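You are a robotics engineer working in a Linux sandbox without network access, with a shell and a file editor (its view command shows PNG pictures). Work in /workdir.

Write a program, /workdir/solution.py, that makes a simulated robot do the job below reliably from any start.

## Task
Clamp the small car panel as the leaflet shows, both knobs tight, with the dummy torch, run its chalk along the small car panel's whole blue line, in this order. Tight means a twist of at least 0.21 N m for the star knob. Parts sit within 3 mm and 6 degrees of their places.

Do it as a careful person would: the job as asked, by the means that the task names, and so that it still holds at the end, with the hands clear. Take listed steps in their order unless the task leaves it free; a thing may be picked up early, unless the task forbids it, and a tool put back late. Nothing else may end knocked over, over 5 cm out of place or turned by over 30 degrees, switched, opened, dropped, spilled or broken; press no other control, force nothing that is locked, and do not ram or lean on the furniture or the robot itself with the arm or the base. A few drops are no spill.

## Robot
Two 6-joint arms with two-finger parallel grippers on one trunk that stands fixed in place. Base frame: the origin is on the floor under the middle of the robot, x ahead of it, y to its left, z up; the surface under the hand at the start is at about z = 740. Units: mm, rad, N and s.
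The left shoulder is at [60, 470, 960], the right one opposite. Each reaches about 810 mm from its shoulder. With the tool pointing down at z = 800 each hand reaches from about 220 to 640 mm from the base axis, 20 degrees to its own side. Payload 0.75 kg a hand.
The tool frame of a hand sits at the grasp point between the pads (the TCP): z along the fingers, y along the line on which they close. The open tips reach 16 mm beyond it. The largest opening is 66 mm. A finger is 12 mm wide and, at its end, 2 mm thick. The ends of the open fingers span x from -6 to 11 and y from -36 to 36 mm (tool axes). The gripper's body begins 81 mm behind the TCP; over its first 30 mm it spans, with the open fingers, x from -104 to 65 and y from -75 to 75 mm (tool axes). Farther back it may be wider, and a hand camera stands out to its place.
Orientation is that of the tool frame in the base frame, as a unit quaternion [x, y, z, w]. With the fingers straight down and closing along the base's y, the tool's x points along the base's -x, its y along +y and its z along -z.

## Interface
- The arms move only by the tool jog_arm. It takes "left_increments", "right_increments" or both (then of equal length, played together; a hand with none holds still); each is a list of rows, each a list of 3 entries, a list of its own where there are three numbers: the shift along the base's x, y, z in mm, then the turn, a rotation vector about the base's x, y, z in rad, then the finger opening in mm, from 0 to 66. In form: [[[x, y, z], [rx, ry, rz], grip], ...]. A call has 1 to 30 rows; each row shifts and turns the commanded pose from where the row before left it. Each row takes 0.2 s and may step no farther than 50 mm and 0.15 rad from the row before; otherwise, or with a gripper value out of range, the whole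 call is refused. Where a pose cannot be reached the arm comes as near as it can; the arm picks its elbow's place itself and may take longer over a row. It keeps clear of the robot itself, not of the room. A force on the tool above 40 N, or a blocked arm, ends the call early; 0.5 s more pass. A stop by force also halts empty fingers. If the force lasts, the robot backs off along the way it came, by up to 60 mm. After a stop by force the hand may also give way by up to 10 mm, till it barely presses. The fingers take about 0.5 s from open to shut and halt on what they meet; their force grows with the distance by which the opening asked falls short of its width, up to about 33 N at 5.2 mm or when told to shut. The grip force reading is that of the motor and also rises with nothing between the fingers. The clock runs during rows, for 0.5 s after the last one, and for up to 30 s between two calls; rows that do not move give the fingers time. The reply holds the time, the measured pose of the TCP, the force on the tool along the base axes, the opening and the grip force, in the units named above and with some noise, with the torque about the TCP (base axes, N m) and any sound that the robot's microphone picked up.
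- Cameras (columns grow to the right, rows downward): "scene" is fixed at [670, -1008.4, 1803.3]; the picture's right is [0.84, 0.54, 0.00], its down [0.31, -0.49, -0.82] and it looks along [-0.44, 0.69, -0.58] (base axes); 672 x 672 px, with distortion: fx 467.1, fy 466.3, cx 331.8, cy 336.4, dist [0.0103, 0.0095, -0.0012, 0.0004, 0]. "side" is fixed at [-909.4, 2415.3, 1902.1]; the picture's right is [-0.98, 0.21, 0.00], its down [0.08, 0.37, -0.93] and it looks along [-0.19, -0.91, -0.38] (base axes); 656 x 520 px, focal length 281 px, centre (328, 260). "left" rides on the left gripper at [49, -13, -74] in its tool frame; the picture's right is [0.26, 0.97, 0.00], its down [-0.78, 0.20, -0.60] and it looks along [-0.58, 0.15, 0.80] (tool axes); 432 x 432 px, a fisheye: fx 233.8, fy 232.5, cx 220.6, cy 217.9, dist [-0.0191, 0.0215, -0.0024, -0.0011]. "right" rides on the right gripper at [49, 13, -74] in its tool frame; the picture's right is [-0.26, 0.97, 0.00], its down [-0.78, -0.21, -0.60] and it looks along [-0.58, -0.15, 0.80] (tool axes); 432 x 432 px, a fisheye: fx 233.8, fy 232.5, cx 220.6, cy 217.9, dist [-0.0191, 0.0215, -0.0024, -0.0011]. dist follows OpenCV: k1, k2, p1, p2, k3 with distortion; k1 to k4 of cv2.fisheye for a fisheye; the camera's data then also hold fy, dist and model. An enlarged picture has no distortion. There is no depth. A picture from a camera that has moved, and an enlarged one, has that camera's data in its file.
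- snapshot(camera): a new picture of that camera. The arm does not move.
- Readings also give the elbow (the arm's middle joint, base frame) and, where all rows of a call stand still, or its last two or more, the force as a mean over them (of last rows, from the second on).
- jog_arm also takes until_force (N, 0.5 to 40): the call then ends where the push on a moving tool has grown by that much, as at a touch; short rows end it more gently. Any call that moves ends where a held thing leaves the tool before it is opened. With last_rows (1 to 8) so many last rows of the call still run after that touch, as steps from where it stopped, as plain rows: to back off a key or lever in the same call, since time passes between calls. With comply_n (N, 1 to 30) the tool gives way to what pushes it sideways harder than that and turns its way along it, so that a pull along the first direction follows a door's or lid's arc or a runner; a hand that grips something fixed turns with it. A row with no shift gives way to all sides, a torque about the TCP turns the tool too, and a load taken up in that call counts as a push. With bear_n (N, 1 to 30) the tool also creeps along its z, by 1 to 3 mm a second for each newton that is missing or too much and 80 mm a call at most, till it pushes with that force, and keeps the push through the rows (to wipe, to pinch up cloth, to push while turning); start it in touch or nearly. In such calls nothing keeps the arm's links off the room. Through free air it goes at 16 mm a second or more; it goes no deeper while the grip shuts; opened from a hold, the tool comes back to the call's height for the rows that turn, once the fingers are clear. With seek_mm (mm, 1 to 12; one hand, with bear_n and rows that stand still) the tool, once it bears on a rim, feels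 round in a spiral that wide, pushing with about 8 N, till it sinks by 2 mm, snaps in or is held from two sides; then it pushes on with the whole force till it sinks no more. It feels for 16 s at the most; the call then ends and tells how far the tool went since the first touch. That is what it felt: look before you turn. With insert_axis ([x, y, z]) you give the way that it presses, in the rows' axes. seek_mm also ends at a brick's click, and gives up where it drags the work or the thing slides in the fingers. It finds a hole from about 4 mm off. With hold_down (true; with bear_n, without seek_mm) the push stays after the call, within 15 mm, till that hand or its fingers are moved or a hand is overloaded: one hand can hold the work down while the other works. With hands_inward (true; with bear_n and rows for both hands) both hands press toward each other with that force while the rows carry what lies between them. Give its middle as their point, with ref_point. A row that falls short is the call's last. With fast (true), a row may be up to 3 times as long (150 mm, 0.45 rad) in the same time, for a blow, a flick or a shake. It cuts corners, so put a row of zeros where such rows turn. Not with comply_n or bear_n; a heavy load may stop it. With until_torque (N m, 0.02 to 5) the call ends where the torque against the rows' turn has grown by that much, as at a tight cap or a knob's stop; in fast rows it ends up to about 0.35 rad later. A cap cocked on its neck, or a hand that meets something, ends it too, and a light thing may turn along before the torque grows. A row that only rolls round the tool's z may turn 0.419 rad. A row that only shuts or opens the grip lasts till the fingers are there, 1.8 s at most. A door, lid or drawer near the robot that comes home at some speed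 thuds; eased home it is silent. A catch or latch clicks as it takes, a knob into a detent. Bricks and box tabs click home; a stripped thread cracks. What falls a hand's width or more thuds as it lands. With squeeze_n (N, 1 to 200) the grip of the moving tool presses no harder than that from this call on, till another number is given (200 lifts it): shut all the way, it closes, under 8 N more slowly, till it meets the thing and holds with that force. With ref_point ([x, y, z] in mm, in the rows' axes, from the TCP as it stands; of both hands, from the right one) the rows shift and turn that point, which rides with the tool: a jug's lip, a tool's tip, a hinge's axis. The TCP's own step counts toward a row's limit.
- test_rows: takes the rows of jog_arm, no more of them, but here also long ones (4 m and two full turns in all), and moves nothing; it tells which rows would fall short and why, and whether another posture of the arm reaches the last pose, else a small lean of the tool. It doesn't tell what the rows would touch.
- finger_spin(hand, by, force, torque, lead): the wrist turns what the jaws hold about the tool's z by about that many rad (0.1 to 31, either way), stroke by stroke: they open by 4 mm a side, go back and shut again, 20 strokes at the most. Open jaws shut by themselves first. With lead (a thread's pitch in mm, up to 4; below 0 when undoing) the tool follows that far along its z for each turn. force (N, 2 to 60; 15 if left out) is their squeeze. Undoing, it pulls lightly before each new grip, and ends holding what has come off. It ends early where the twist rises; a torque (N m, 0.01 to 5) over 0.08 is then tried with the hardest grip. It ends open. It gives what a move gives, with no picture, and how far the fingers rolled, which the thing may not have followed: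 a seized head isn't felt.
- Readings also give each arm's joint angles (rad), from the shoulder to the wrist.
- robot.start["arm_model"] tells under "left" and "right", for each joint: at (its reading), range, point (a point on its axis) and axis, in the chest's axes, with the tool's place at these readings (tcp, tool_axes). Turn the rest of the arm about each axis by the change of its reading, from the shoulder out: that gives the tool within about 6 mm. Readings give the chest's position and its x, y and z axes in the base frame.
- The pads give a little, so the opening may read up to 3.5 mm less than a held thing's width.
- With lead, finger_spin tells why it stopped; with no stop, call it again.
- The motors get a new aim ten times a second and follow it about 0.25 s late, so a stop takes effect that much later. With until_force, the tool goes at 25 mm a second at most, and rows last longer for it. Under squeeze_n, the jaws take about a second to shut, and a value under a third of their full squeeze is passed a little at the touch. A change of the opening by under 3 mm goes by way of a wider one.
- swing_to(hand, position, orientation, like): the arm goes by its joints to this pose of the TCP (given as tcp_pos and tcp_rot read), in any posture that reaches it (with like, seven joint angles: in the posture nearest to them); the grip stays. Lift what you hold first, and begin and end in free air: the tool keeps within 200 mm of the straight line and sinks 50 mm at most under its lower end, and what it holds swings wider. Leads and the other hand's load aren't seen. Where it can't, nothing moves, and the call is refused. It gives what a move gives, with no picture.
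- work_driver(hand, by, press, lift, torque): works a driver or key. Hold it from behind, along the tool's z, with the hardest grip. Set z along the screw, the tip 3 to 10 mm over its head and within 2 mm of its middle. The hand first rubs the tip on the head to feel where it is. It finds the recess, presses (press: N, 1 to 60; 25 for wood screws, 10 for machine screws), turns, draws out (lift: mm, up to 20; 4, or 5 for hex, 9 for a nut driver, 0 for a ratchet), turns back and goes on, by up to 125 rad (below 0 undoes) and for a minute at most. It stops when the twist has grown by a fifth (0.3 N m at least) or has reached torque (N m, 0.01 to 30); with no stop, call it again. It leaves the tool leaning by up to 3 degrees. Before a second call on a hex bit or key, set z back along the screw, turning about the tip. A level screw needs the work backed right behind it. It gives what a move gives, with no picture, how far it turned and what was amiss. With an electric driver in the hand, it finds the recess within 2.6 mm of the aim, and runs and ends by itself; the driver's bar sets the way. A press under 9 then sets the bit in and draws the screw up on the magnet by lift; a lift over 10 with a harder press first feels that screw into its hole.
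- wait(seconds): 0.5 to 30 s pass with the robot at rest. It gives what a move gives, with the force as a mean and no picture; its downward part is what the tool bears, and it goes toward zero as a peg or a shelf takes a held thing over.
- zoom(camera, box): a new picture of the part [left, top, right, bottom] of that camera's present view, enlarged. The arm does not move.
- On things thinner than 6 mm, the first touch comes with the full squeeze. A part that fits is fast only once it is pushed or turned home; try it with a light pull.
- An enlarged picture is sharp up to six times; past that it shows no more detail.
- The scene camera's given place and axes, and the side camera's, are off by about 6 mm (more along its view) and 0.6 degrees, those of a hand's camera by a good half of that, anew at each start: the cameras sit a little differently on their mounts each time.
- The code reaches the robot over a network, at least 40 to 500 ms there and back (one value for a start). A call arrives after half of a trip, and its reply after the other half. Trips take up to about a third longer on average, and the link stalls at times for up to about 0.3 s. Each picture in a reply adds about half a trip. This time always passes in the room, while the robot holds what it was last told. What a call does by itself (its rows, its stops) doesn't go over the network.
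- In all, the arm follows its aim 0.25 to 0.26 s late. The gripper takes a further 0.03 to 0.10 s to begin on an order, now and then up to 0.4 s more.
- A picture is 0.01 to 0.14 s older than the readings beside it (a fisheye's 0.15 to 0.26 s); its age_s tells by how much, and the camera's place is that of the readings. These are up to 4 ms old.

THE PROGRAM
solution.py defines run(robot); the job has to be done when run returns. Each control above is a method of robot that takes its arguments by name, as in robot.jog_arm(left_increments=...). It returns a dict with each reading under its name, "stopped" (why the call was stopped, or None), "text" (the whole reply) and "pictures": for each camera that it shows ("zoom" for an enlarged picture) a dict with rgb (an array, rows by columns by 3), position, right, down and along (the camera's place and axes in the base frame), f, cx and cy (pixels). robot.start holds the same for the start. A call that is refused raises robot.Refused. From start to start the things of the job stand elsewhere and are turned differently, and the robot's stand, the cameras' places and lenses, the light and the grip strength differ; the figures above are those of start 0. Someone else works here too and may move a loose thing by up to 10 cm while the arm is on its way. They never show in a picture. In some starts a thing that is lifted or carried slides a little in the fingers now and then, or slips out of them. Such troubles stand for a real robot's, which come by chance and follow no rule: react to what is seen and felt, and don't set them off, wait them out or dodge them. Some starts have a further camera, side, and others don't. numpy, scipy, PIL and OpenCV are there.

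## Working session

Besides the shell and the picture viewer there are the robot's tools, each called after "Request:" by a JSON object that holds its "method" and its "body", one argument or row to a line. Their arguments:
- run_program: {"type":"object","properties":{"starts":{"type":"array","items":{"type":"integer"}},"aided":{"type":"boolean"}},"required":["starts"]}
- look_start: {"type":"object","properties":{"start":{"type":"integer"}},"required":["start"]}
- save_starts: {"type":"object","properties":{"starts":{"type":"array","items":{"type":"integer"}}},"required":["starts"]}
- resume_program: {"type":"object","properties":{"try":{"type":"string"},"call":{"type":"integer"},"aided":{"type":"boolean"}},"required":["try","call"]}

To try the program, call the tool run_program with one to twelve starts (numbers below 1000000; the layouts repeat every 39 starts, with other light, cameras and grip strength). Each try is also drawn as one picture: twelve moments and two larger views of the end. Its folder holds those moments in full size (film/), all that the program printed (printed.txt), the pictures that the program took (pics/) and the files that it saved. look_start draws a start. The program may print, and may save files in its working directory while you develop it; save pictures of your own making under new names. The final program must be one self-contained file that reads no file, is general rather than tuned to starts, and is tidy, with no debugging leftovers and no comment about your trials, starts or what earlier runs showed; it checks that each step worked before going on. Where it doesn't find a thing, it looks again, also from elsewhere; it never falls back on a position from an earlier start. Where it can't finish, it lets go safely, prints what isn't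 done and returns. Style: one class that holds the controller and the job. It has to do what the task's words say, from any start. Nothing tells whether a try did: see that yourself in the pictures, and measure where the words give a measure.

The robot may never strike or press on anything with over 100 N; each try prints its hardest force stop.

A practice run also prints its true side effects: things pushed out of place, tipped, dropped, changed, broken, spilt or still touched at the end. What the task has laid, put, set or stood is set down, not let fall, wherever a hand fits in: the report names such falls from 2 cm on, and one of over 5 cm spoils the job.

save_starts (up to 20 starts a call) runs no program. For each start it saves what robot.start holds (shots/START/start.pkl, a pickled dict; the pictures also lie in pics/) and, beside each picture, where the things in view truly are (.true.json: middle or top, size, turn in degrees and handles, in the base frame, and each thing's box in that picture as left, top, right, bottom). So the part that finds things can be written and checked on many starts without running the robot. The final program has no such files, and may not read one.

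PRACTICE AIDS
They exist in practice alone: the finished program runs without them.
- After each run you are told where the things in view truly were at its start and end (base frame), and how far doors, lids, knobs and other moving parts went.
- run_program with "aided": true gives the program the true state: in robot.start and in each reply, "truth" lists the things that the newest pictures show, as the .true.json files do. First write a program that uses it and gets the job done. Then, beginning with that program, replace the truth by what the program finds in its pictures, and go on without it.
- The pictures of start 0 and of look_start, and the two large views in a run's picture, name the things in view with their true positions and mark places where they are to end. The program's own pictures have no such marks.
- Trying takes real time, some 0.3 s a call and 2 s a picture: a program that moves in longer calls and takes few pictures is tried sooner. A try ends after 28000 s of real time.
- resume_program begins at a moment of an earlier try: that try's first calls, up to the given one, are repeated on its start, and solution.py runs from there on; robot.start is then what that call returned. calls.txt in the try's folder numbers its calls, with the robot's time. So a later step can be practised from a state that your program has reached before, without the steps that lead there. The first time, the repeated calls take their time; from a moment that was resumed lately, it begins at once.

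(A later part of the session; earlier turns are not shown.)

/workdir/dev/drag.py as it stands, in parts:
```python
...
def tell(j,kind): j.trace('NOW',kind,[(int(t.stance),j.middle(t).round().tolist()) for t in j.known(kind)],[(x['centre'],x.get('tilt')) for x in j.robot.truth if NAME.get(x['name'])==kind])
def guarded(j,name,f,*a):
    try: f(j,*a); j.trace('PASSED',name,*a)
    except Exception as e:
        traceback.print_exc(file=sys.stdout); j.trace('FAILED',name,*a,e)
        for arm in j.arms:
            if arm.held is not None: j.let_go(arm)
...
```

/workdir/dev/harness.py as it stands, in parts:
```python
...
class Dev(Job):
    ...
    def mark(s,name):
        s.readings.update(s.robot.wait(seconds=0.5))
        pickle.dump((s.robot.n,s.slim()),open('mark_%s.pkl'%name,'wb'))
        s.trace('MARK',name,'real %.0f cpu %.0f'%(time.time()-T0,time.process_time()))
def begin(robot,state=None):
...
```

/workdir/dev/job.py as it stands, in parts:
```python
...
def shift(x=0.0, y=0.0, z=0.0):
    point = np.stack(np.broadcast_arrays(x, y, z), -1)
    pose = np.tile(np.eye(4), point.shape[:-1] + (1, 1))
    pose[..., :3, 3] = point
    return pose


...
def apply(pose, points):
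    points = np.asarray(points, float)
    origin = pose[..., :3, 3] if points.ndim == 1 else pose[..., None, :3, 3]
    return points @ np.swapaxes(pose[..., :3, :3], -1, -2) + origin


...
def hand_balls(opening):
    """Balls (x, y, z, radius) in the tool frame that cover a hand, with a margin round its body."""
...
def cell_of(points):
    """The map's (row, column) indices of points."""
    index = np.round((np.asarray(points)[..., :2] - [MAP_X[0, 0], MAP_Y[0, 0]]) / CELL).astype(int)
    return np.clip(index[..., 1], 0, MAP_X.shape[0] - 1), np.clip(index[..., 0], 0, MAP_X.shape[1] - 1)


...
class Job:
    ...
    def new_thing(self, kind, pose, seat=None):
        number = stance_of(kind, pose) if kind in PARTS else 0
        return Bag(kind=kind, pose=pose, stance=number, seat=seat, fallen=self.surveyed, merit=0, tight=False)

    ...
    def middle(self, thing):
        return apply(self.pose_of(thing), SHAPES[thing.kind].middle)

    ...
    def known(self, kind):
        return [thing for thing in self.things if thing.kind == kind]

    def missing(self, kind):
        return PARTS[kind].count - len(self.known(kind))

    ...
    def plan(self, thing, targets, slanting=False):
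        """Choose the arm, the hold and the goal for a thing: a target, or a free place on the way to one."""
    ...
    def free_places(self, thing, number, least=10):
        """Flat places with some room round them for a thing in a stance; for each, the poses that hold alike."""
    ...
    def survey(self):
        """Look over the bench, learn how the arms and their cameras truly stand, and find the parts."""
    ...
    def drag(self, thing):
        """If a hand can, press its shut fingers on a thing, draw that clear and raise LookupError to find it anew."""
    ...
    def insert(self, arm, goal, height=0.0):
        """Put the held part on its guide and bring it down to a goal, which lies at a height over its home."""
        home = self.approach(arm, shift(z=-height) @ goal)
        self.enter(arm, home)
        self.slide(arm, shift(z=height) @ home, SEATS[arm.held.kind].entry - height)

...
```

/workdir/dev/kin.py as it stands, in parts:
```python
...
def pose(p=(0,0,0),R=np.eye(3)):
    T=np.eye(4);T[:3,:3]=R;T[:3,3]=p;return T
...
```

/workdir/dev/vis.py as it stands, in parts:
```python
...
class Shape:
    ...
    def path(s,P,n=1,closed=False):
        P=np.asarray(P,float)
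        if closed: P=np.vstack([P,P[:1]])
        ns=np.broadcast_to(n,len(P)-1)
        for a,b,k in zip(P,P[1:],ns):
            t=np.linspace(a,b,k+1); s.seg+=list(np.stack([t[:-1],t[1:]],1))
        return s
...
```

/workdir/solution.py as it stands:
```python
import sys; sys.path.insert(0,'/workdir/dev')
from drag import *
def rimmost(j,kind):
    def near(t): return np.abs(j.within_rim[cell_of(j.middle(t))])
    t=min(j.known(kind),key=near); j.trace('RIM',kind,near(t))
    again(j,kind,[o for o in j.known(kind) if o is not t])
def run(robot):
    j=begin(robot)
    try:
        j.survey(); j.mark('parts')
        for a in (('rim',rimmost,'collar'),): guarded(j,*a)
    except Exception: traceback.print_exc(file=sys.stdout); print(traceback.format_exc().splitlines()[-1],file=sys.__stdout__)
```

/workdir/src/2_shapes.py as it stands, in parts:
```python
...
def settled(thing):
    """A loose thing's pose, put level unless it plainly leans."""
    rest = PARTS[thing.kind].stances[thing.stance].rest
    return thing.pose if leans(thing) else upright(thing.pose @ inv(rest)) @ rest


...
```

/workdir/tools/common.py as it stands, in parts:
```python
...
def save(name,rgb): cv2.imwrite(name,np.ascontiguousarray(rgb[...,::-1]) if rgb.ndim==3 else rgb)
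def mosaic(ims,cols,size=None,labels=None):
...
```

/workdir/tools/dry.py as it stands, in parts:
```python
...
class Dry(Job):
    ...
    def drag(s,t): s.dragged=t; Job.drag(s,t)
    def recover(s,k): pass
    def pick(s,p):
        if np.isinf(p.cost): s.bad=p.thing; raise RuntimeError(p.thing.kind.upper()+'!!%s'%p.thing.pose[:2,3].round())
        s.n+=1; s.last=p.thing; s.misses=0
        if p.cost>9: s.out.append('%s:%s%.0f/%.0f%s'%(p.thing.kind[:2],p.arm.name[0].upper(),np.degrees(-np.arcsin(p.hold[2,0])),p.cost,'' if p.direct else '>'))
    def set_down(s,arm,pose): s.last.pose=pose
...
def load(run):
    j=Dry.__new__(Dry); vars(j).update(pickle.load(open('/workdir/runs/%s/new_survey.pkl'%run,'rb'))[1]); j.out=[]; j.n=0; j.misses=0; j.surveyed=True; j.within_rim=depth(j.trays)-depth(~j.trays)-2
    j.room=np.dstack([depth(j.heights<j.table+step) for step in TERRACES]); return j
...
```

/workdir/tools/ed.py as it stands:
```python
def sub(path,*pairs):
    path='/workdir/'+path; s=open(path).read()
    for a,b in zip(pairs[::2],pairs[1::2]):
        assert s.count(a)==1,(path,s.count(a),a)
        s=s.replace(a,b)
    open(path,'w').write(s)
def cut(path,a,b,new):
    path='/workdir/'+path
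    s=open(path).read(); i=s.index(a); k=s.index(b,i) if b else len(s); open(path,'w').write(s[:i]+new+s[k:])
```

```bash
cd /workdir; for s in 32 35 71 74; do echo "--- $s"; sed -n '/MARK parts/,$p' runs/047_start$s/log.txt | grep -v "route\|hover" | cut -c1-170 | head -45; done
```

```text
--- 32
61 119 MARK parts real 190 cpu 35
61 119 RIM collar 11.181399
61 119 NOW collar [(0, [585.0, -157.0, 749.0]), (0, [429.0, -384.0, 743.0])] [([427.0, -383.0, 744.0], 0), ([583.0, -156.0, 749.0], 0)]
61 119 == plan collar right 2.7 tilt 23 [-0.0, 0.0, 0.0] [ 584.6 -156.7  745.3] 0 [ 340. -420.  740.] True
65 126 locate collar 0.79 [-0.2 -0.8 -1.   1.1  1.1  0. ]
70 130 locate collar 0.75 [ 0.2 -0.  -0.1  0.1 -0.2  0. ]
70 130   lower [ -0.3   0.8 -11.8] [0. 0.] [-4.   0.3  1.4]
71 131   lower [ 0.4 -0.2 -7.9] [0.8 0.1] [-4.7 -0.5  2.2]
72 132   lower [ 0.2 -0.3 -3.3] [ 0.6 -0.5] [-6.8 -0.4  2. ]
73 133   lower [-0.3 -0.6 -1.3] [1.3 0.8] [-7.6  0.2  3. ]
74 133   lower [-0.9 -0.3 -1.2] [1.6 2. ] [-7.6 -1.7  3.6]
75 134   lower [-1.  -0.3 -1.1] [3.3 3.1] [-4.8 -0.4  5.3]
76 136 gripped 20.1 [ 1.5 -0.1  0. ]
78 137 held collar 0.64 [-0.8 -0.5  0.8  0.8 -0.5 -0.3] w 20.1 1
81 146 held collar 0.61 [-1.1 -0.4  1.2 -0.1 -0.9  0.1] w 19.2 5
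83 149   lower [ -2.1  -1.7 -13.1] [0. 0.] [-2.5 -0.2  1.6]
84 150   lower [ -0.8  -1.1 -10.8] [0.  0.7] [-2.8 -1.1  1.6]
85 151   lower [-0.8 -0.6 -7.6] [0.4 0.5] [-2.3 -0.7  2. ]
86 152   lower [ 0.  -0.1 -5.2] [0.4 0.9] [-1.9  0.   2. ]
87 153   lower [-0.7 -0.  -2.5] [4.7 1. ] [-2.6  0.5  6.3]
88 153   lower [-1.3  0.6 -2.3] [14.9  3.2] [-6.   3.  16.5]
90 158 PASSED rim collar
--- 35
61 119 MARK parts real 199 cpu 37
61 119 RIM collar 14.0
61 119 NOW collar [(0, [248.0, -273.0, 742.0]), (0, [303.0, -293.0, 748.0])] [([245.0, -274.0, 744.0], 0), ([299.0, -294.0, 749.0], 0)]
61 119 == plan collar right 1.4 tilt 32 [0.0, 0.0, 0.0] [ 303.5 -293.3  743.9] 0 [ 460. -280.  745.] True
66 131 locate collar 0.82 [-2.  -0.  -0.2  1.   1.7  0. ]
72 136 locate collar 0.78 [-0.1  0.   0.5 -0.1  0.1  0. ]
72 136   lower [ -1.3   0.4 -10.3] [0. 0.] [-3.6 -0.1  1.5]
73 138   lower [-1.5  0.3 -8.1] [-0.2  1.8] [-1.  -0.5  1.3]
74 138   lower [ 0.2  0.4 -3.1] [0.1 0.9] [-1.  -0.   1.6]
75 139   lower [ 0.1  0.  -0.7] [0.5 1.1] [-1.7  0.3  2. ]
76 140   lower [ 0.1 -0.6  0.5] [-0.1  0.2] [-1.9 -0.   1.4]
77 141 gripped 19.3 [-0.1  1.4 -1. ]
79 143 held collar 0.63 [-0.8 -0.4  1.7  0.1 -1.4 -0. ] w 19.3 4
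82 157 held collar 0.63 [-0.8 -0.4  1.7  0.1 -1.8 -0.1] w 19.3 4
84 159   lower [ -1.9   0.5 -14. ] [0. 0.] [-4.9 -0.8  1.5]
85 160   lower [ -0.9   0.  -11.5] [-0.1  0.5] [-3.7 -0.2  1.4]
86 161   lower [-0.1 -0.9 -8.7] [0.2 0.7] [-2.3  0.5  1.7]
87 162   lower [-1.1 -0.9 -6.4] [-0.4  1.2] [-1.6 -0.2  1.1]
88 162   lower [-0.4 -0.8 -3. ] [0.3 0.5] [-2.6 -0.5  1.8]
89 163   lower [-0.3 -0.6 -2.7] [6.7 3.1] [-6.3  0.7  8.2]
91 167 PASSED rim collar
--- 71
61 130 MARK parts real 201 cpu 35
61 130 RIM collar 11.181399
61 130 NOW collar [(0, [584.0, -157.0, 749.0]), (0, [428.0, -386.0, 743.0])] [([427.0, -383.0, 744.0], 0), ([583.0, -156.0, 749.0], 0)]
61 130 == plan collar right 13.7 tilt 27 [-0.0, 0.0, -0.0] [ 584.3 -157.   744.9] 0 [370. -98. 740.] True
66 139 locate collar 0.8 [-1.2 -0.5 -1.5  0.6  1.5  0. ]
72 146 locate collar 0.74 [-0.1  0.5 -0.2  0.5  0.  -0. ]
72 146   lower [  0.3   0.6 -10.7] [0. 0.] [-3.8 -0.6  1.7]
73 148   lower [ 0.6  0.2 -7.7] [0.3 1. ] [-8.2 -1.3  2. ]
74 149   lower [-0.5  0.3 -4.4] [0.2 1.7] [-10.    0.2   1.9]
75 150   lower [-3.5  0.4 -3.8] [3.1 4.7] [ 1.9 -0.7  4.9]
the fingers were held up beside the collar; trying again
76 152 NOW collar [(0, [583.0, -157.0, 747.0]), (0, [428.0, -386.0, 743.0])] [([427.0, -383.0, 744.0], 0), ([583.0, -155.0, 749.0], 0)]
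76 152 == plan collar right 11.1 tilt 18 [-0.0, 0.0, 0.0] [ 583.1 -157.   743.2] 0 [ 340. -406.  740.] True
80 156 locate collar 0.8 [ 0.8 -0.2  0.5 -0.1 -0.3  0. ]
87 164 locate collar 0.76 [-0.2 -0.1  0.3 -0.1 -0.  -0. ]
87 164   lower [  1.    0.6 -10.7] [0. 0.] [-5.6 -0.6  0.8]
88 166   lower [ 1.4  0.5 -5.6] [ 0.4 -1.1] [-8.  -0.7  1.2]
89 167   lower [-0.4  0.1 -2.1] [ 0.4 -0.6] [-8.1  0.8  1.2]
90 168   lower [-0.4 -2.2 -0.6] [1.7 0.3] [-8.5  1.   2.7]
91 170 gripped 20.4 [ 4.1 -0.1 -0.3]
93 172 held collar 0.69 [-1.3 -0.3  0.6 -0.7 -0.2  0.2] w 20.4 0
95 179 held collar 0.75 [-1.5 -0.3  1.1 -0.6 -0.5  0.2] w 20.4 4
97 182   lower [ -3.    0.5 -14.3] [0. 0.] [-3.6 -0.2  0.7]
98 183   lower [ -0.7  -0.3 -11. ] [ 0.3 -0.3] [-2.6 -0.4  1. ]
99 184   lower [-1.9  0.4 -9.3] [0.6 1. ] [-1.2  0.2  1.3]
100 185   lower [-1.4  0.1 -6.1] [1.  0.8] [-0.6  0.6  1.9]
101 186   lower [-1.2 -0.8 -3.1] [0.8 0.8] [-0.7  0.9  1.8]
102 187   lower [-1.5 -1.4 -2.4] [10.5  2.7] [-3.8 -1.5 11.7]
104 191 PASSED rim collar
--- 74
61 125 MARK parts real 200 cpu 36
61 125 RIM collar 12.0
61 125 NOW collar [(0, [303.0, -294.0, 747.0]), (0, [247.0, -274.0, 742.0])] [([245.0, -274.0, 744.0], 0), ([299.0, -294.0, 749.0], 0)]
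61 125 == plan collar right 1.5 tilt 32 [0.0, 0.0, 0.0] [ 302.7 -294.4  743.6] 0 [ 420. -322.  745.] True
66 137 locate collar 0.81 [-1.6  0.7  0.7  1.3  2.   0. ]
72 143 locate collar 0.78 [ 0.1  0.2  0.4 -0.1  0.   0. ]
72 143   lower [  0.2   0.3 -10.7] [0. 0.] [-4.4 -0.6  1.1]
73 144   lower [ 0.6 -0.4 -7.1] [0.5 0.5] [-3.8 -0.6  1.6]
74 145   lower [-0.6 -0.5 -3.6] [-0.3  0.9] [-1.7 -0.8  0.8]
75 146   lower [-0.4 -0.2  0.2] [1.  0.5] [-2.3 -1.2  2.1]
76 148 gripped 19.4 [-1.4  0.6 -0.2]
78 150 held collar 0.73 [-0.1 -0.4  0.8  0.  -2.3 -0. ] w 19.4 0
80 156 held collar 0.71 [-0.2 -0.4  1.   0.3 -2.6 -0.2] w 19.4 6
83 161   lower [ -0.9  -0.3 -13.4] [0. 0.] [-2.3 -0.4  1.8]
84 162   lower [ 1.  -0.5 -9.7] [-0.9 -0.7] [-3.3  0.   0.9]
85 163   lower [ 0.1 -0.4 -6.8] [-0.1 -0.5] [-1.6  0.1  1.7]
86 164   lower [-0.6 -0.2 -3.1] [-0.4 -1. ] [-2.  -0.3  1.3]
87 164   lower [-1.  -0.4 -3. ] [6.7 2.2] [-4.2 -2.6  8.4]
89 168 PASSED rim collar
```

```bash
cd /workdir/tools; python3 - <<'E'
from common import *
ims=[]
for d,ns in (('047_start32',(64,65,69,70,78)),('047_start71',(66,71,86,87,93)),('047_start35',(65,66,71,72,79))):
    for n in ns:
        f='/workdir/runs/%s/dbg/%04d.jpg'%(d,n)
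        im=cv2.imread(f)
        ims.append(im[...,::-1] if im is not None else np.zeros((648,648,3),np.uint8))
save('/workdir/tmp/a.png',mosaic(ims,5,380))
E
```

```text
(no output)
```

View /workdir/tmp/a.png

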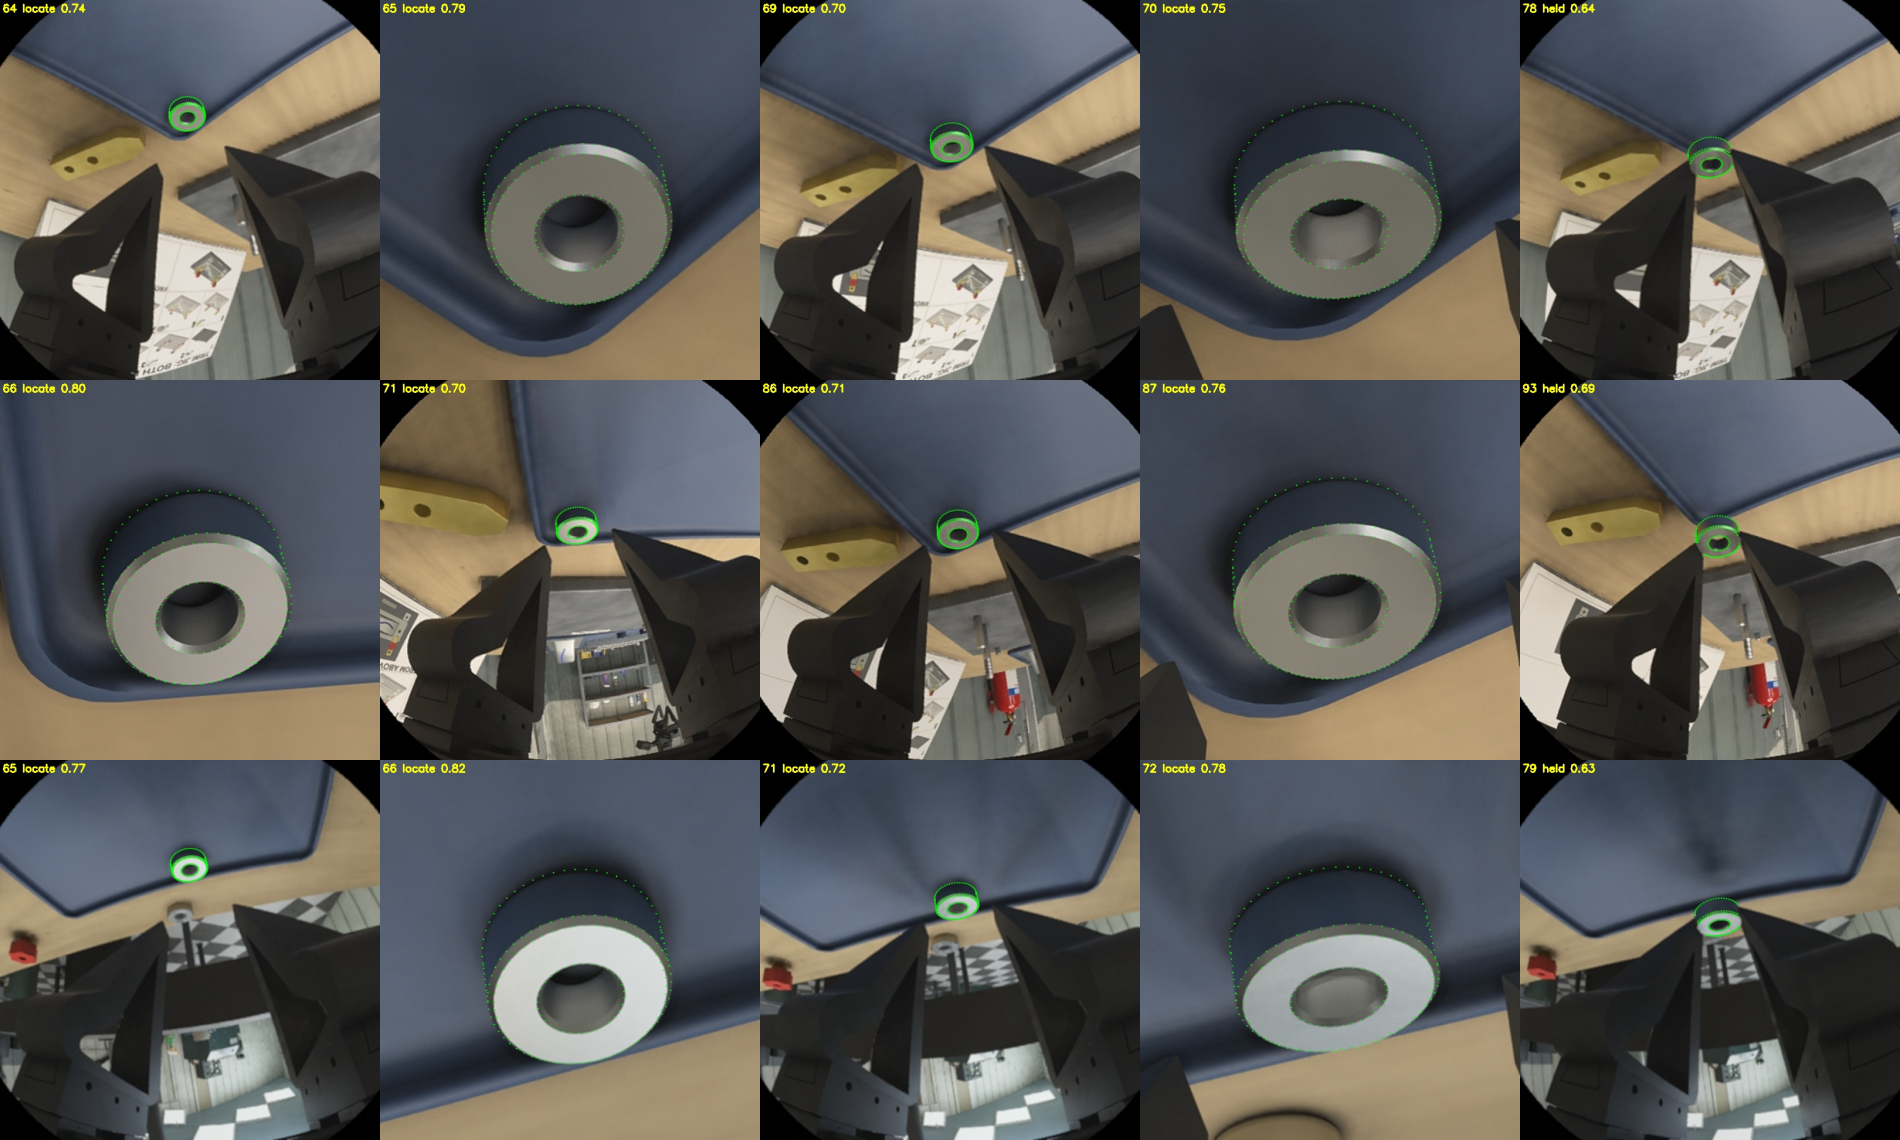

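```bash
cd /workdir; for r in runs/047_*; do cp $r/mark_parts.pkl $r/new_survey.pkl; done; cd tools; cat > x6.py <<'E'
from dry import *
np.set_printoptions(precision=1,suppress=True,linewidth=200)
ims=[]
for run in ('047_start32','047_start71'):
    j=load(run); t=min(j.known('collar'),key=lambda t:abs(j.within_rim[cell_of(j.middle(t))]))
    p=j.plan(t,j.free_places(t,0,20)[::7].reshape(-1,4,4)); B=hand_balls(34); tips=apply(settled(t)@p.take,B[B[:,2]>14.5,:3])
    print(run,j.table,p.cost,p.cramp,settled(t)[:3,3]); print(np.c_[tips,j.within_rim[cell_of(tips)]])
    r,c=cell_of(t.pose[:2,3]); print(j.within_rim[r-8:r+14,c-8:c+14].round().astype(int))
E
python3 x6.py; timeout 500 python3 dry.py "[0]" 047_start32 047_start71 047_start35 047_start74
```

```text
047_start32 740.0 2.655631430034215 2.6419583300588703 [ 584.6 -156.7  745.3]
[[ 603.7 -159.6  754.7    2. ]
 [ 572.6 -141.6  754.7   -4. ]
 [ 600.3 -165.5  751.8    6. ]
 [ 569.1 -147.5  751.8    4. ]
 [ 597.7 -170.   749.7    8. ]
 [ 566.6 -152.   749.7    8. ]]
[[ 28  28  28  28  28  28  26  24  22  20  18  16  14  12  10   8   6   4   2   0  -4  -6]
 [ 26  26  26  26  26  26  26  24  22  20  18  16  14  12  10   8   6   4   2   0  -4  -6]
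 [ 24  24  24  24  24  24  24  24  22  20  18  16  14  12  10   8   6   4   2   0  -4  -6]
 [ 22  22  22  22  22  22  22  22  21  20  18  16  14  12  10   8   6   4   2   0  -4  -6]
 [ 20  20  20  20  20  20  20  20  19  19  18  16  14  12  10   8   6   4   2   0  -4  -6]
 [ 18  18  18  18  18  18  18  18  17  17  16  16  14  12  10   8   6   4   2   0  -4  -6]
 [ 16  16  16  16  16  16  16  16  15  15  14  14  14  12  10   8   6   4   2   0  -4  -6]
 [ 14  14  14  14  14  14  14  14  13  13  12  12  12  12  10   8   6   4   2   0  -4  -6]
 [ 12  12  12  12  12  12  12  12  11  11  10  10  10  10  10   8   6   4   2   0  -4  -6]
 [ 10  10  10  10  10  10  10  10  10   9   8   8   8   8   8   7   5   4   2   0  -4  -6]
 [  8   8   8   8   8   8   8   8   8   7   6   6   6   6   6   6   4   2   1   0  -4  -6]
 [  6   6   6   6   6   6   6   6   6   5   4   4   4   4   4   4   4   2   0  -4  -5  -6]
 [  4   4   4   4   4   4   4   4   4   4   2   2   2   2   2   2   2   1   0  -4  -6  -8]
 [  2   2   2   2   2   2   2   2   2   2   1   0   0   0   0   0   0   0  -4  -5  -6  -8]
 [  0   0   0   0   0   0   0   0   0   0   0  -4  -4  -4  -4  -4  -4  -4  -5  -6  -8  -9]
 [ -4  -4  -4  -4  -4  -4  -4  -4  -4  -4  -4  -5  -6  -6  -6  -6  -6  -6  -6  -8  -9 -10]
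 [ -6  -6  -6  -6  -6  -6  -6  -6  -6  -6  -6  -6  -8  -8  -8  -8  -8  -8  -8  -9 -10 -12]
 [ -8  -8  -8  -8  -8  -8  -8  -8  -8  -8  -8  -8  -9 -10 -10 -10 -10 -10 -10 -11 -12 -13]
 [-10 -10 -10 -10 -10 -10 -10 -10 -10 -10 -10 -10 -11 -12 -12 -12 -12 -12 -12 -13 -14 -15]
 [-12 -12 -12 -12 -12 -12 -12 -12 -12 -12 -12 -12 -13 -14 -14 -14 -14 -14 -14 -15 -15 -16]
 [-14 -14 -14 -14 -14 -14 -14 -14 -14 -14 -14 -14 -15 -15 -16 -16 -16 -16 -16 -17 -17 -18]
 [-16 -16 -16 -16 -16 -16 -16 -16 -16 -16 -16 -16 -17 -17 -18 -18 -18 -18 -18 -19 -19 -20]]
047_start71 740.0 13.739491545516973 13.692065397496902 [ 584.3 -157.   744.9]
[[ 600.  -145.7  754.8    0. ]
 [ 565.2 -155.   754.8   12. ]
 [ 601.7 -152.1  751.4    2. ]
 [ 566.9 -161.4  751.4   18. ]
 [ 603.  -156.9  748.9    3.6]
 [ 568.2 -166.2  748.9   22. ]]
[[ 28  28  28  28  28  28  26  24  22  20  18  16  14  12  10   8   6   4   2   0  -4  -6]
 [ 26  26  26  26  26  26  26  24  22  20  18  16  14  12  10   8   6   4   2   0  -4  -6]
 [ 24  24  24  24  24  24  24  24  22  20  18  16  14  12  10   8   6   4   2   0  -4  -6]
 [ 22  22  22  22  22  22  22  22  21  20  18  16  14  12  10   8   6   4   2   0  -4  -6]
 [ 20  20  20  20  20  20  20  20  19  19  18  16  14  12  10   8   6   4   2   0  -4  -6]
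 [ 18  18  18  18  18  18  18  18  17  17  16  16  14  12  10   8   6   4   2   0  -4  -6]
 [ 16  16  16  16  16  16  16  16  15  15  14  14  14  12  10   8   6   4   2   0  -4  -6]
 [ 14  14  14  14  14  14  14  14  13  13  12  12  12  11  10   8   6   4   2   0  -4  -6]
 [ 12  12  12  12  12  12  12  12  11  11  10  10  10  10   9   7   5   4   2   0  -4  -6]
 [ 10  10  10  10  10  10  10  10  10   9   8   8   8   8   8   6   4   2   1   0  -4  -6]
 [  8   8   8   8   8   8   8   8   8   7   6   6   6   6   6   5   4   2   0  -4  -5  -6]
 [  6   6   6   6   6   6   6   6   6   5   4   4   4   4   4   4   2   1   0  -4  -6  -8]
 [  4   4   4   4   4   4   4   4   4   4   2   2   2   2   2   2   1   0  -4  -5  -6  -8]
 [  2   2   2   2   2   2   2   2   2   2   1   0   0   0   0   0   0  -4  -5  -6  -8  -9]
 [  0   0   0   0   0   0   0   0   0   0   0  -4  -4  -4  -4  -4  -4  -5  -6  -8  -9 -10]
 [ -4  -4  -4  -4  -4  -4  -4  -4  -4  -4  -4  -5  -6  -6  -6  -6  -6  -6  -8  -9 -10 -12]
 [ -6  -6  -6  -6  -6  -6  -6  -6  -6  -6  -6  -6  -8  -8  -8  -8  -8  -8  -9 -10 -12 -13]
 [ -8  -8  -8  -8  -8  -8  -8  -8  -8  -8  -8  -8  -9 -10 -10 -10 -10 -10 -11 -12 -13 -15]
 [-10 -10 -10 -10 -10 -10 -10 -10 -10 -10 -10 -10 -11 -12 -12 -12 -12 -12 -13 -14 -15 -16]
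 [-12 -12 -12 -12 -12 -12 -12 -12 -12 -12 -12 -12 -13 -14 -14 -14 -14 -14 -15 -15 -16 -18]
 [-14 -14 -14 -14 -14 -14 -14 -14 -14 -14 -14 -14 -15 -15 -16 -16 -16 -16 -17 -17 -18 -19]
 [-16 -16 -16 -16 -16 -16 -16 -16 -16 -16 -16 -16 -17 -17 -18 -18 -18 -18 -19 -19 -20 -21]]
047_start35 0 100s picks 15
047_start74 0 95s picks 15multiprocessing.pool.RemoteTraceback: 
"""
Traceback (most recent call last):
  File "/workdir/tools/dry.py", line 52, in one
    play(j); print(run,seed,'%.0fs'%(time.time()-t),'picks',j.n,*j.out,flush=True)
    ~~~~^^^
  File "/workdir/tools/dry.py", line 31, in play
    try: tries(j.mount,k)
         ~~~~~^^^^^^^^^^^
  File "/workdir/tools/dry.py", line 22, in tries
    try: return f(*a)
                ~^^^^
  File "/workdir/dev/job.py", line 2009, in mount
    pair = self.assign(kind)[0]
           ~~~~~~~~~~~^^^^^^
  File "/workdir/dev/job.py", line 1361, in assign
    best = min(zip(pairs, pairs[::-1]), key=lambda both: both[0].cost + both[1].cost)
ValueError: min() iterable argument is empty
"""

The above exception was the direct cause of the following exception:

Traceback (most recent call last):
  File "/workdir/tools/dry.py", line 55, in <module>
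    Pool(2).map(one,[(r,s) for s in eval(sys.argv[1]) for r in sys.argv[2:]],1)
    ~~~~~~~~~~~^^^^^^^^^^^^^^^^^^^^^^^^^^^^^^^^^^^^^^^^^^^^^^^^^^^^^^^^^^^^^^^^
ValueError: min() iterable argument is empty
```

```bash
cd /workdir/tools; python3 - <<'E'
from ed import *
sub('tools/dry.py',"def recover(s,k): pass","def recover(s,k):\n        if s.missing(k): s.out.append('[missing %s]'%k); s.things.append(s.new_thing(k,shift(322,282,740)))",
"if p.cost>9:","if p.cost>9 or os.environ.get('K')==p.thing.kind:")
E
K=collar timeout 550 python3 dry.py "[0]" 047_start32 047_start71 035_start0 035_start13 035_start18 035_start2 035_start3 035_start5
```

```text
047_start32 0 130s picks 13 [missing pin] [SWUNG rail -0.25] st:R45/16> st:R45/11 co:R54/3 co:R23/3
047_start71 0 131s picks 13 [missing pin] [SWUNG rail -0.25] st:R45/16> st:R45/11 co:R27/14 co:R54/3
035_start0 0 112s picks 15 co:R18/3> co:L27/0 co:R27/0
035_start13 0 130s picks 14 st:R18/23> co:R45/1 co:L32/0
035_start18 0 89s picks 16 pi:L54/15 co:R18/3> co:L50/1 co:R27/0
035_start2 0 105s picks 15 co:R18/3> co:L27/0 co:R41/1
035_start5 0 71s picks 14 co:L36/2 co:R27/2
035_start3 0 108s picks 14 co:R18/3> co:L23/0 co:R36/1
```

```bash
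cd /workdir; cat > dev/corner2.py <<'E'
import sys; sys.path.insert(0,'/workdir/dev')
from drag import *
def pull(j,kind):
    def near(t): return np.abs(j.within_rim[cell_of(j.middle(t))])
    t=min(j.known(kind),key=near); tell(j,kind)
    try: j.drag(t)
    except LookupError as e: print(e)
    j.misses=0; j.recover(kind); tell(j,kind)
def run(robot):
    j=begin(robot)
    try:
        j.survey(); j.mark('parts')
        for a in (('pull',pull,'collar'),): guarded(j,*a)
    except Exception: traceback.print_exc(file=sys.stdout); print(traceback.format_exc().splitlines()[-1],file=sys.__stdout__)
E
cp dev/corner2.py solution.py
```

```text
(no output)
```

Request:
{"method": "run_program", "body": {
  "starts": [32,71,35],
  "aided": true
}}

```text
start 32: the program ran to its end; ended at 145 s after 78 calls; force stops 0; side effects: none; picture: runs/048_start32/film.png
truly, at the start (base frame, mm): trim jig middle [531.0, 37.0, 777.0], turned 169.0 degrees; jig rail middle [452.0, 404.0, 756.0], turned -91.0 degrees; locating pin middle [322.0, 282.0, 749.0], turned 98.0 degrees; jig rail middle [451.0, 329.0, 756.0], turned -91.0 degrees; locating pin middle [458.0, 530.0, 758.0], turned -52.0 degrees; small car panel middle [599.0, 332.0, 771.0], turned -91.0 degrees; jig strap middle [654.0, -184.0, 746.0], turned -120.0 degrees; jig strap middle [316.0, -45.0, 746.0], turned -30.0 degrees; thrust collar middle [427.0, -383.0, 744.0], turned -138.0 degrees; thrust collar middle [583.0, -156.0, 749.0], turned 73.0 degrees; star knob middle [379.0, -253.0, 756.0], turned 143.0 degrees; star knob middle [296.0, -244.0, 751.0], turned 11.0 degrees; dummy torch middle [554.0, -274.0, 810.0], turned -90.0 degrees; blue clamp tray middle [470.0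, -235.0, 772.0], turned -90.0 degrees; blue panel tray middle [499.0, 333.0, 749.0], turned -91.0 degrees
truly, at the end (base frame, mm): trim jig middle [531.0, 37.0, 777.0], turned 169.0 degrees; jig rail middle [452.0, 404.0, 756.0], turned -91.0 degrees; locating pin middle [322.0, 282.0, 749.0], turned 98.0 degrees; jig rail middle [451.0, 329.0, 756.0], turned -91.0 degrees; small car panel middle [599.0, 332.0, 771.0], turned -91.0 degrees; jig strap middle [654.0, -184.0, 746.0], turned -120.0 degrees; jig strap middle [316.0, -45.0, 746.0], turned -30.0 degrees; thrust collar middle [427.0, -383.0, 744.0], turned -138.0 degrees; thrust collar middle [582.0, -156.0, 749.0], turned 73.0 degrees; dummy torch middle [554.0, -274.0, 810.0], turned -90.0 degrees; blue clamp tray middle [470.0, -235.0, 772.0], turned -90.0 degrees; jig leaflet middle [857.0, 6.0, 873.0], turned -91.0 degrees; blue panel tray middle [499.0, 333.0, 749.0], turned -91.0 degrees; black plug middle [543.0, -545.0, 749.0], turned -90.0 degrees

start 71: the program ran to its end; ended at 157 s after 77 calls; force stops 0; side effects: none; picture: runs/048_start71/film.png
truly, at the start (base frame, mm): trim jig middle [531.0, 37.0, 777.0], turned 169.0 degrees; jig rail middle [452.0, 404.0, 756.0], turned -91.0 degrees; locating pin middle [322.0, 282.0, 749.0], turned 98.0 degrees; jig rail middle [451.0, 329.0, 756.0], turned -91.0 degrees; locating pin middle [458.0, 530.0, 758.0], turned -52.0 degrees; small car panel middle [599.0, 332.0, 771.0], turned -91.0 degrees; jig strap middle [654.0, -184.0, 746.0], turned -120.0 degrees; jig strap middle [316.0, -45.0, 746.0], turned -30.0 degrees; thrust collar middle [427.0, -383.0, 744.0], turned -138.0 degrees; thrust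 collar middle [583.0, -156.0, 749.0], turned 73.0 degrees; star knob middle [379.0, -253.0, 756.0], turned 143.0 degrees; star knob middle [296.0, -244.0, 751.0], turned 11.0 degrees; dummy torch middle [554.0, -274.0, 810.0], turned -90.0 degrees; blue panel tray middle [499.0, 333.0, 749.0], turned -91.0 degrees; blue clamp tray middle [470.0, -235.0, 772.0], turned -90.0 degrees
truly, at the end (base frame, mm): trim jig middle [531.0, 37.0, 777.0], turned 169.0 degrees; jig rail middle [452.0, 404.0, 756.0], turned -91.0 degrees; locating pin middle [322.0, 282.0, 749.0], turned 98.0 degrees; jig rail middle [451.0, 329.0, 756.0], turned -91.0 degrees; small car panel middle [599.0, 332.0, 771.0], turned -91.0 degrees; jig strap middle [654.0, -184.0, 746.0], turned -120.0 degrees; jig strap middle [316.0, -45.0, 746.0], turned -30.0 degrees; thrust collar middle [427.0, -383.0, 744.0], turned -138.0 degrees; thrust collar middle [582.0, -156.0, 749.0], turned 73.0 degrees; dummy torch middle [554.0, -274.0, 810.0], turned -90.0 degrees; blue clamp tray middle [470.0, -235.0, 772.0], turned -90.0 degrees; jig leaflet middle [857.0, 6.0, 873.0], turned -91.0 degrees; blue panel tray middle [499.0, 333.0, 749.0], turned -91.0 degrees; black plug middle [543.0, -545.0, 749.0], turned -90.0 degrees

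start 35: the program ran to its end; ended at 143 s after 77 calls; force stops 0; side effects: none; picture: runs/048_start35/film.png
truly, at the start (base frame, mm): trim jig middle [455.0, -15.0, 777.0], turned -89.0 degrees; jig rail middle [397.0, 402.0, 756.0], turned -102.0 degrees; locating pin middle [376.0, 202.0, 763.0], turned 129.0 degrees; jig rail middle [396.0, 320.0, 756.0], turned -93.0 degrees; locating pin middle [306.0, 152.0, 758.0], turned 16.0 degrees; small car panel middle [544.0, 318.0, 771.0], turned -93.0 degrees; jig strap middle [437.0, -228.0, 751.0], turned 125.0 degrees; jig strap middle [483.0, -425.0, 746.0], turned -17.0 degrees; thrust collar middle [245.0, -274.0, 744.0], turned 150.0 degrees; thrust collar middle [299.0, -294.0, 749.0], turned -112.0 degrees; star knob middle [286.0, 7.0, 751.0], turned 20.0 degrees; star knob middle [278.0, -108.0, 751.0], turned -109.0 degrees; dummy torch middle [504.0, -325.0, 810.0], turned -90.0 degrees; blue clamp tray middle [420.0, -285.0, 772.0], turned -90.0 degrees; black plug middle [493.0, -595.0, 749.0], turned -90.0 degrees; blue panel tray middle [444.0, 322.0, 749.0], turned -93.0 degrees
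truly, at the end (base frame, mm): trim jig middle [455.0, -15.0, 777.0], turned -89.0 degrees; jig rail middle [397.0, 402.0, 756.0], turned -102.0 degrees; jig rail middle [396.0, 320.0, 756.0], turned -93.0 degrees; small car panel middle [544.0, 318.0, 771.0], turned -93.0 degrees; jig strap middle [437.0, -228.0, 751.0], turned 125.0 degrees; jig strap middle [483.0, -425.0, 746.0], turned -17.0 degrees; thrust collar middle [245.0, -274.0, 744.0], turned 150.0 degrees; thrust collar middle [300.0, -293.0, 749.0], turned -115.0 degrees; star knob middle [286.0, 7.0, 751.0], turned 20.0 degrees; star knob middle [278.0, -108.0, 751.0], turned -109.0 degrees; dummy torch middle [504.0, -325.0, 810.0], turned -90.0 degrees; blue clamp tray middle [420.0, -285.0, 772.0], turned -90.0 degrees; blue panel tray middle [444.0, 322.0, 749.0], turned -93.0 degrees; black plug middle [493.0, -595.0, 749.0], turned -90.0 degrees; black hose middle [358.0, -645.0, 744.0]
```

```bash
cd /workdir; for s in 32 71 35; do echo "--- $s"; sed -n '/MARK parts/,$p' runs/048_start$s/log.txt | grep -v "route" | cut -c1-170 | head -45; done
```

```text
--- 32
61 118 MARK parts real 228 cpu 34
61 118 NOW collar [(0, [584.0, -157.0, 749.0]), (0, [428.0, -384.0, 743.0])] [([427.0, -383.0, 744.0], 0), ([583.0, -156.0, 749.0], 0)]
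61 118 == drag collar right 2.9 [ 584.5 -157.   756.5] [-14.  -24.2   0. ]
66 128 locate collar 0.79 [-0.9 -0.6 -0.9  0.2  0.9  0. ]
68 131   hover [-0.4 -0.8 -0.2] [0. 0. 0.] [0.1 0.2 0.2]
68 131   lower [ -0.4  -0.8 -26.2] [0. 0.] [ 0.7 -0.3  1.8]
69 132   lower [ -0.3  -0.8 -24.4] [-0.6  1.2] [ 2.3 -0.8  1.2]
70 133   lower [  1.6  -0.6 -19. ] [-0.6 -1.2] [-2.2  0.   1.2]
71 134   lower [ -0.3  -0.3 -16.5] [-0.4 -0.7] [-2.1 -0.   1.1]
72 134   lower [ -1.   -0.3 -14.4] [1.1 0.2] [0.7 0.3 2.3]
73 135   lower [ -0.5  -0.  -13.4] [1.6 2.2] [ 1.3 -0.1  3.1]
74 136   lower [ -0.9   0.1 -13.2] [5.3 5. ] [1.  0.2 6.8]
75 139 dragged [-16.3 -29.1  -5.1] [ 6.1  5.4 -1.9]
the collar had to be drawn clear
78 145 search collar ([583.0, -159.0], 0, 0.79) ([583.0, -159.0], 0, 0.79)
78 145 NOW collar [(0, [428.0, -384.0, 743.0]), (0, [584.0, -159.0, 748.0])] [([427.0, -383.0, 744.0], 0), ([582.0, -156.0, 749.0], 0)]
78 145 PASSED pull collar
--- 71
61 128 MARK parts real 241 cpu 34
61 128 NOW collar [(0, [585.0, -157.0, 748.0]), (0, [428.0, -384.0, 743.0])] [([427.0, -383.0, 744.0], 0), ([583.0, -156.0, 749.0], 0)]
61 128 == drag collar right 2.9 [ 584.6 -157.2  756.4] [-14.  -24.2   0. ]
66 139 locate collar 0.8 [-0.9 -0.4 -0.7  0.7  0.7  0. ]
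68 142   hover [-1.1  1.  -1.4] [0. 0. 0.] [-0.1  0.2  0.2]
68 142   lower [ -1.1   1.  -27.4] [0. 0.] [ 1.2 -0.9  0.2]
69 143   lower [  1.    0.4 -23.1] [ 1.  -1.3] [ 0.5 -0.4  1.2]
70 144   lower [  2.8   0.1 -17.2] [ 0.6 -4.1] [-6.2  0.1  0.8]
71 145   lower [  0.7  -0.8 -14.2] [ 1.5 -3.4] [-4.3  0.4  2. ]
72 146   lower [ -2.2  -1.2 -13.9] [ 1.3 -0.7] [-0.3  0.9  1.8]
73 147   lower [ -1.5  -0.7 -13.2] [3.1 2.2] [1.6 1.1 3.9]
74 150 dragged [-17.2 -28.5  -4.9] [ 5.8  2.7 -2.6]
the collar had to be drawn clear
77 157 search collar ([583.0, -159.0], 0, 0.8) ([583.0, -159.0], 0, 0.8) ([556.0, 108.0], 0, 0.63)
77 157 NOW collar [(0, [428.0, -384.0, 743.0]), (0, [583.0, -159.0, 748.0])] [([427.0, -383.0, 744.0], 0), ([582.0, -156.0, 749.0], 0)]
77 157 PASSED pull collar
--- 35
61 118 MARK parts real 231 cpu 36
61 118 NOW collar [(0, [248.0, -273.0, 742.0]), (0, [303.0, -294.0, 748.0])] [([245.0, -274.0, 744.0], 0), ([299.0, -294.0, 749.0], 0)]
61 118 == drag collar right 2.2 [ 302.6 -293.8  755.5] [28.  0.  0.]
65 127 locate collar 0.78 [-0.3  1.3  0.1  0.9  1.6  0. ]
67 130   hover [-3.6  0.8 -2.5] [0. 0. 0.] [-0.3  0.5 -0.1]
68 131   hover [ 0.2 -0.7  1.5] [-3.2  0.7 -2.3] [-0.3  0.4  0.3]
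68 131   lower [  0.2  -0.7 -24.5] [0. 0.] [ 1.3 -1.1  1.6]
69 132   lower [  0.5  -0.8 -21.6] [0.2 0.1] [ 0.9 -0.8  1.8]
70 133   lower [  0.3   0.  -19.2] [0.3 0.7] [ 0.6 -0.2  1.9]
71 134   lower [ -0.1   0.2 -16.1] [0.4 0.5] [ 0.4 -0.   2.1]
72 134   lower [  0.4   0.3 -13.3] [3.8 0.6] [ 0.4 -1.1  5.6]
73 135   lower [  0.2   0.4 -13.2] [12.5  3.5] [-2.8 -0.3 14.3]
74 138 dragged [32.7  0.8 -6.4] [-2.7 -1.1  0.9]
the collar had to be drawn clear
77 143 search collar ([304.0, -292.0], 0, 0.86) ([303.0, -292.0], 0, 0.84) ([303.0, -292.0], 0, 0.84) ([303.0, -292.0], 0, 0.84) ([303.0, -292.0], 0, 0.84)
77 143 NOW collar [(0, [248.0, -273.0, 742.0]), (0, [304.0, -292.0, 743.0])] [([245.0, -274.0, 744.0], 0), ([300.0, -293.0, 749.0], 0)]
77 143 PASSED pull collar
```

```bash
cd /workdir; grep -n "rail=\|strap=\|collar=\|^PIN_Y\|RAIL_X\b.*=" -A2 src/2_shapes.py | cut -c1-170 | head -70; grep -n "def finger_shape" -A16 src/*.py; grep -n "def rail\|def strap" -A10 src/2_shapes.py; grep -n "plan_poke" src/*
```

```text
69:RAIL_X, DOWEL_Y, PIN_Y, STUD_Y, POST_Y = 102.0, -74.8, -15.0, 47.2, 73.2
70-PLATE, POST_TOP, STUD_TOP, DOME_TOP, CHALK_RADIUS, HOLDER = 15.0, 48.0, 72.8, 52.4, 3.0, 55.0
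71-
--
144:SHAPES = dict(jig=jig_shape(), rail=rail_shape(), pin=shape(pin(0, 0, 36, 5)), panel=panel_shape(), strap=strap_shape(),
145:              collar=collar_shape(), knob=knob_shape(), torch=torch_shape(),
146-              holder=shape(cone(0, 0, 0, HOLDER, 20, 20)))
147-
--
179:              rail=(2, ['grey'], [stance('grey', (32, 178), 13), stance('pale', (32, 178), 18),
180-                                  *edgewise('pale', 30, 178, 20)]),
181:              strap=(2, ['yellow'], [stance('yellow', (24, 80), 8), *edgewise('yellow', 24, 80, 12)]),
182-              knob=(2, ['red'], [stance('red', (32, 32), 17, np.pi / 3),
183-                                 stance('red', (30, 30), 17, rest=lying(6.9, 12, 0.88)),
--
187:              collar=(2, ['grey'], [stance('grey', (20, 20), 6, 0), stance('shade', (8, 8), 6, 0)]))
188:FLAT_TOPS = dict(rail=20, panel=2, strap=12)
189-RAIL_TWIN = shift(y=-28) @ turn(Z, np.pi)  # Turned so, a rail still has three of its four holes in the same places.
190-
--
198:              rail=(30, 31.5, [(0, y, 12) for y in (5, -20, 30, -40, 45, -55, 60)], ACROSS, 0.3, 1, [Y], 2.7),
199:              strap=(24, 25.3, [(0, y, 7) for y in (3, -18, 18, 33)], ACROSS, 0.3, 1, [Y], 0.6),
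200-              knob=(32, 34, [(0, 0, 16)], [0], 0.2, 24, [], 0.2),
201-              pin=(10, 12, [(0, 0, 24)], [0], 0, 24, [Z], 0.2),
202:              collar=(22, 21.8, [(0, 0, 5), (0, 0, 7)], [0], 0, 24, [Z], 0.2))
203-
204-# What guides a part into its seat, each with its origin in the middle of its top.
--
215:              rail=((RAIL_X, -0.8, PLATE), STUD, STUD_TOP - PLATE, 6, (0.04, 0.025, 0.015), 48),
216-              pin=((RAIL_X, PIN_Y, PLATE), SOCKET, 20, 10, (0.05, 0.05, 0.1), 0),
217-              panel=((0, PIN_Y, 35), PINS, 16, 5, (0.26, 0.03, 0.003), 0),
218:              strap=((RAIL_X, 45.6, 37), STUD, STUD_TOP - 37, 6, (0.06, 0.06, 0.03), 1.6),
219:              collar=((RAIL_X, STUD_Y, 49), STUD, STUD_TOP - 49, 11, (0.1, 0.1, 0.1), 0),
220-              knob=((RAIL_X, STUD_Y, 64.5), STUD, STUD_TOP - 64.5, 3.5, (0.03, 0.03, 0.1), 0),
221-              torch=(None, None, HOLDER, 12, (0.03, 0.03, 0.1), 0))
--
223:IN_LINE = dict(rail=0.02, strap=0.07)  # how far askew on its stud a part still finds its other pegs
224-SWINGS = [(0.25, 10), (0.42, 12)]  # how far such a part may go on swung aside, and at what cost
225-RELAY_COST = 2.5
--
285:        yaw, pitch = grid(around(24), np.arange(0.3, dict(knob=3, collar=1.6).get(kind, 2.2), 0.3))
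286-        return turn(Z, yaw) @ turn(Y, pitch)
287-    yaw, sway, pitch, roll = grid([0, np.pi], [-0.06, 0, 0.06], [-0.3, -0.15, 0, 0.15, 0.3], np.arange(-4, 5) * 0.35)
src/2_shapes.py:55:def finger_shape(opening):
src/2_shapes.py-56-    pieces = []
src/2_shapes.py-57-    for side in (-1, 1):
src/2_shapes.py-58-        def placed(points):
src/2_shapes.py-59-            return (np.array(points) + [0, opening / 2, 0]) * [1, side, 1]
src/2_shapes.py-60-        tip = placed([[-12.3, 2.9, -15], [-1.6, 0, 16.1], [8.3, 0, 16.1], [8.3, 1.7, 16.1], [14.75, 14.9, -15],
src/2_shapes.py-61-                      [14.75, 2.9, -15], [-1.6, 1.7, 16.1], [-12.3, 14.9, -15]])
src/2_shapes.py-62-        waist = placed(level(box(-19, 21.5, 4.5, 23), -40))
src/2_shapes.py-63-        pieces += edge(tip[:5], 1.5) + solid(tip) + solid(tip[tip[:, 2] < 0], waist)
src/2_shapes.py-64-        pieces += solid(waist, placed(level(box(-23, 30, 5, 26), -48)), placed(level(box(-23, 29, 5, 26), -62)),
src/2_shapes.py-65-                        placed(level(box(-23, 23, 5, 26), -90)))
src/2_shapes.py-66-    return shape(pieces)
src/2_shapes.py-67-
src/2_shapes.py-68-
src/2_shapes.py-69-RAIL_X, DOWEL_Y, PIN_Y, STUD_Y, POST_Y = 102.0, -74.8, -15.0, 47.2, 73.2
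src/2_shapes.py-70-PLATE, POST_TOP, STUD_TOP, DOME_TOP, CHALK_RADIUS, HOLDER = 15.0, 48.0, 72.8, 52.4, 3.0, 55.0
src/2_shapes.py-71-
83:def rail_shape():
84-    heel = box(-15, 15, 59.5, 89)
85-    return shape(prism(box(-15, 15, -89, 89), 0, 20, 2) + rim(heel, 22, 2) + solid(level(heel, 20), level(heel, 22))
86-                 + ring(0, -74, 20, 4.7) + ring(0, -14.3, 20, 5.6) + ring(0, 48, 20, 4.7) + ring(0, 74, 22, 4.7))
87-
88-
89-def pin(x, foot, top, radius):
90-    """What shows of a pin above a rim of some radius."""
91-    return (cone(x, 0, foot, top - 8, 5, 5) + cone(x, 0, top - 8, top, 5, 2) + ring(x, 0, foot, radius)
92-            + ring(x, 0, top, 2))
93-
--
119:def strap_shape():
120-    outline = np.array([[-4.9, -41.5], [4.9, -41.5], [12, -28.6], [12, 41.5], [-12, 41.5], [-12, -28.6]])
121-    return shape(prism(outline, 0, 12, 1.5) + ring(0, 1.6, 12, 4.7) + ring(0, 27.6, 12, 4.7))
122-
123-
124-def collar_shape():
125-    return shape(cone(0, 0, 0, 7.3, 11, 11) + ring(0, 0, 0, 11) + ring(0, 0, 7.3, 11) + ring(0, 0, 8, 10.3)
126-                 + ring(0, 0, 8, 5.2))
127-
128-
129-def knob_shape():
src/8_plan.py:161:    def plan_poke(self, thing, start, end):
src/90_hands.py:263:        poke = self.plan_poke(thing, top, top + self.way_out(thing))
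src/90_hands.py:512:            pokes.append((self.plan_poke(thing, start, apply(aligned, spot)), abs(y - hole)))
src/90_hands.py:533:        poke = self.plan_poke(thing, apply(thing.pose, heel), apply(self.pose_of(thing), heel))
```

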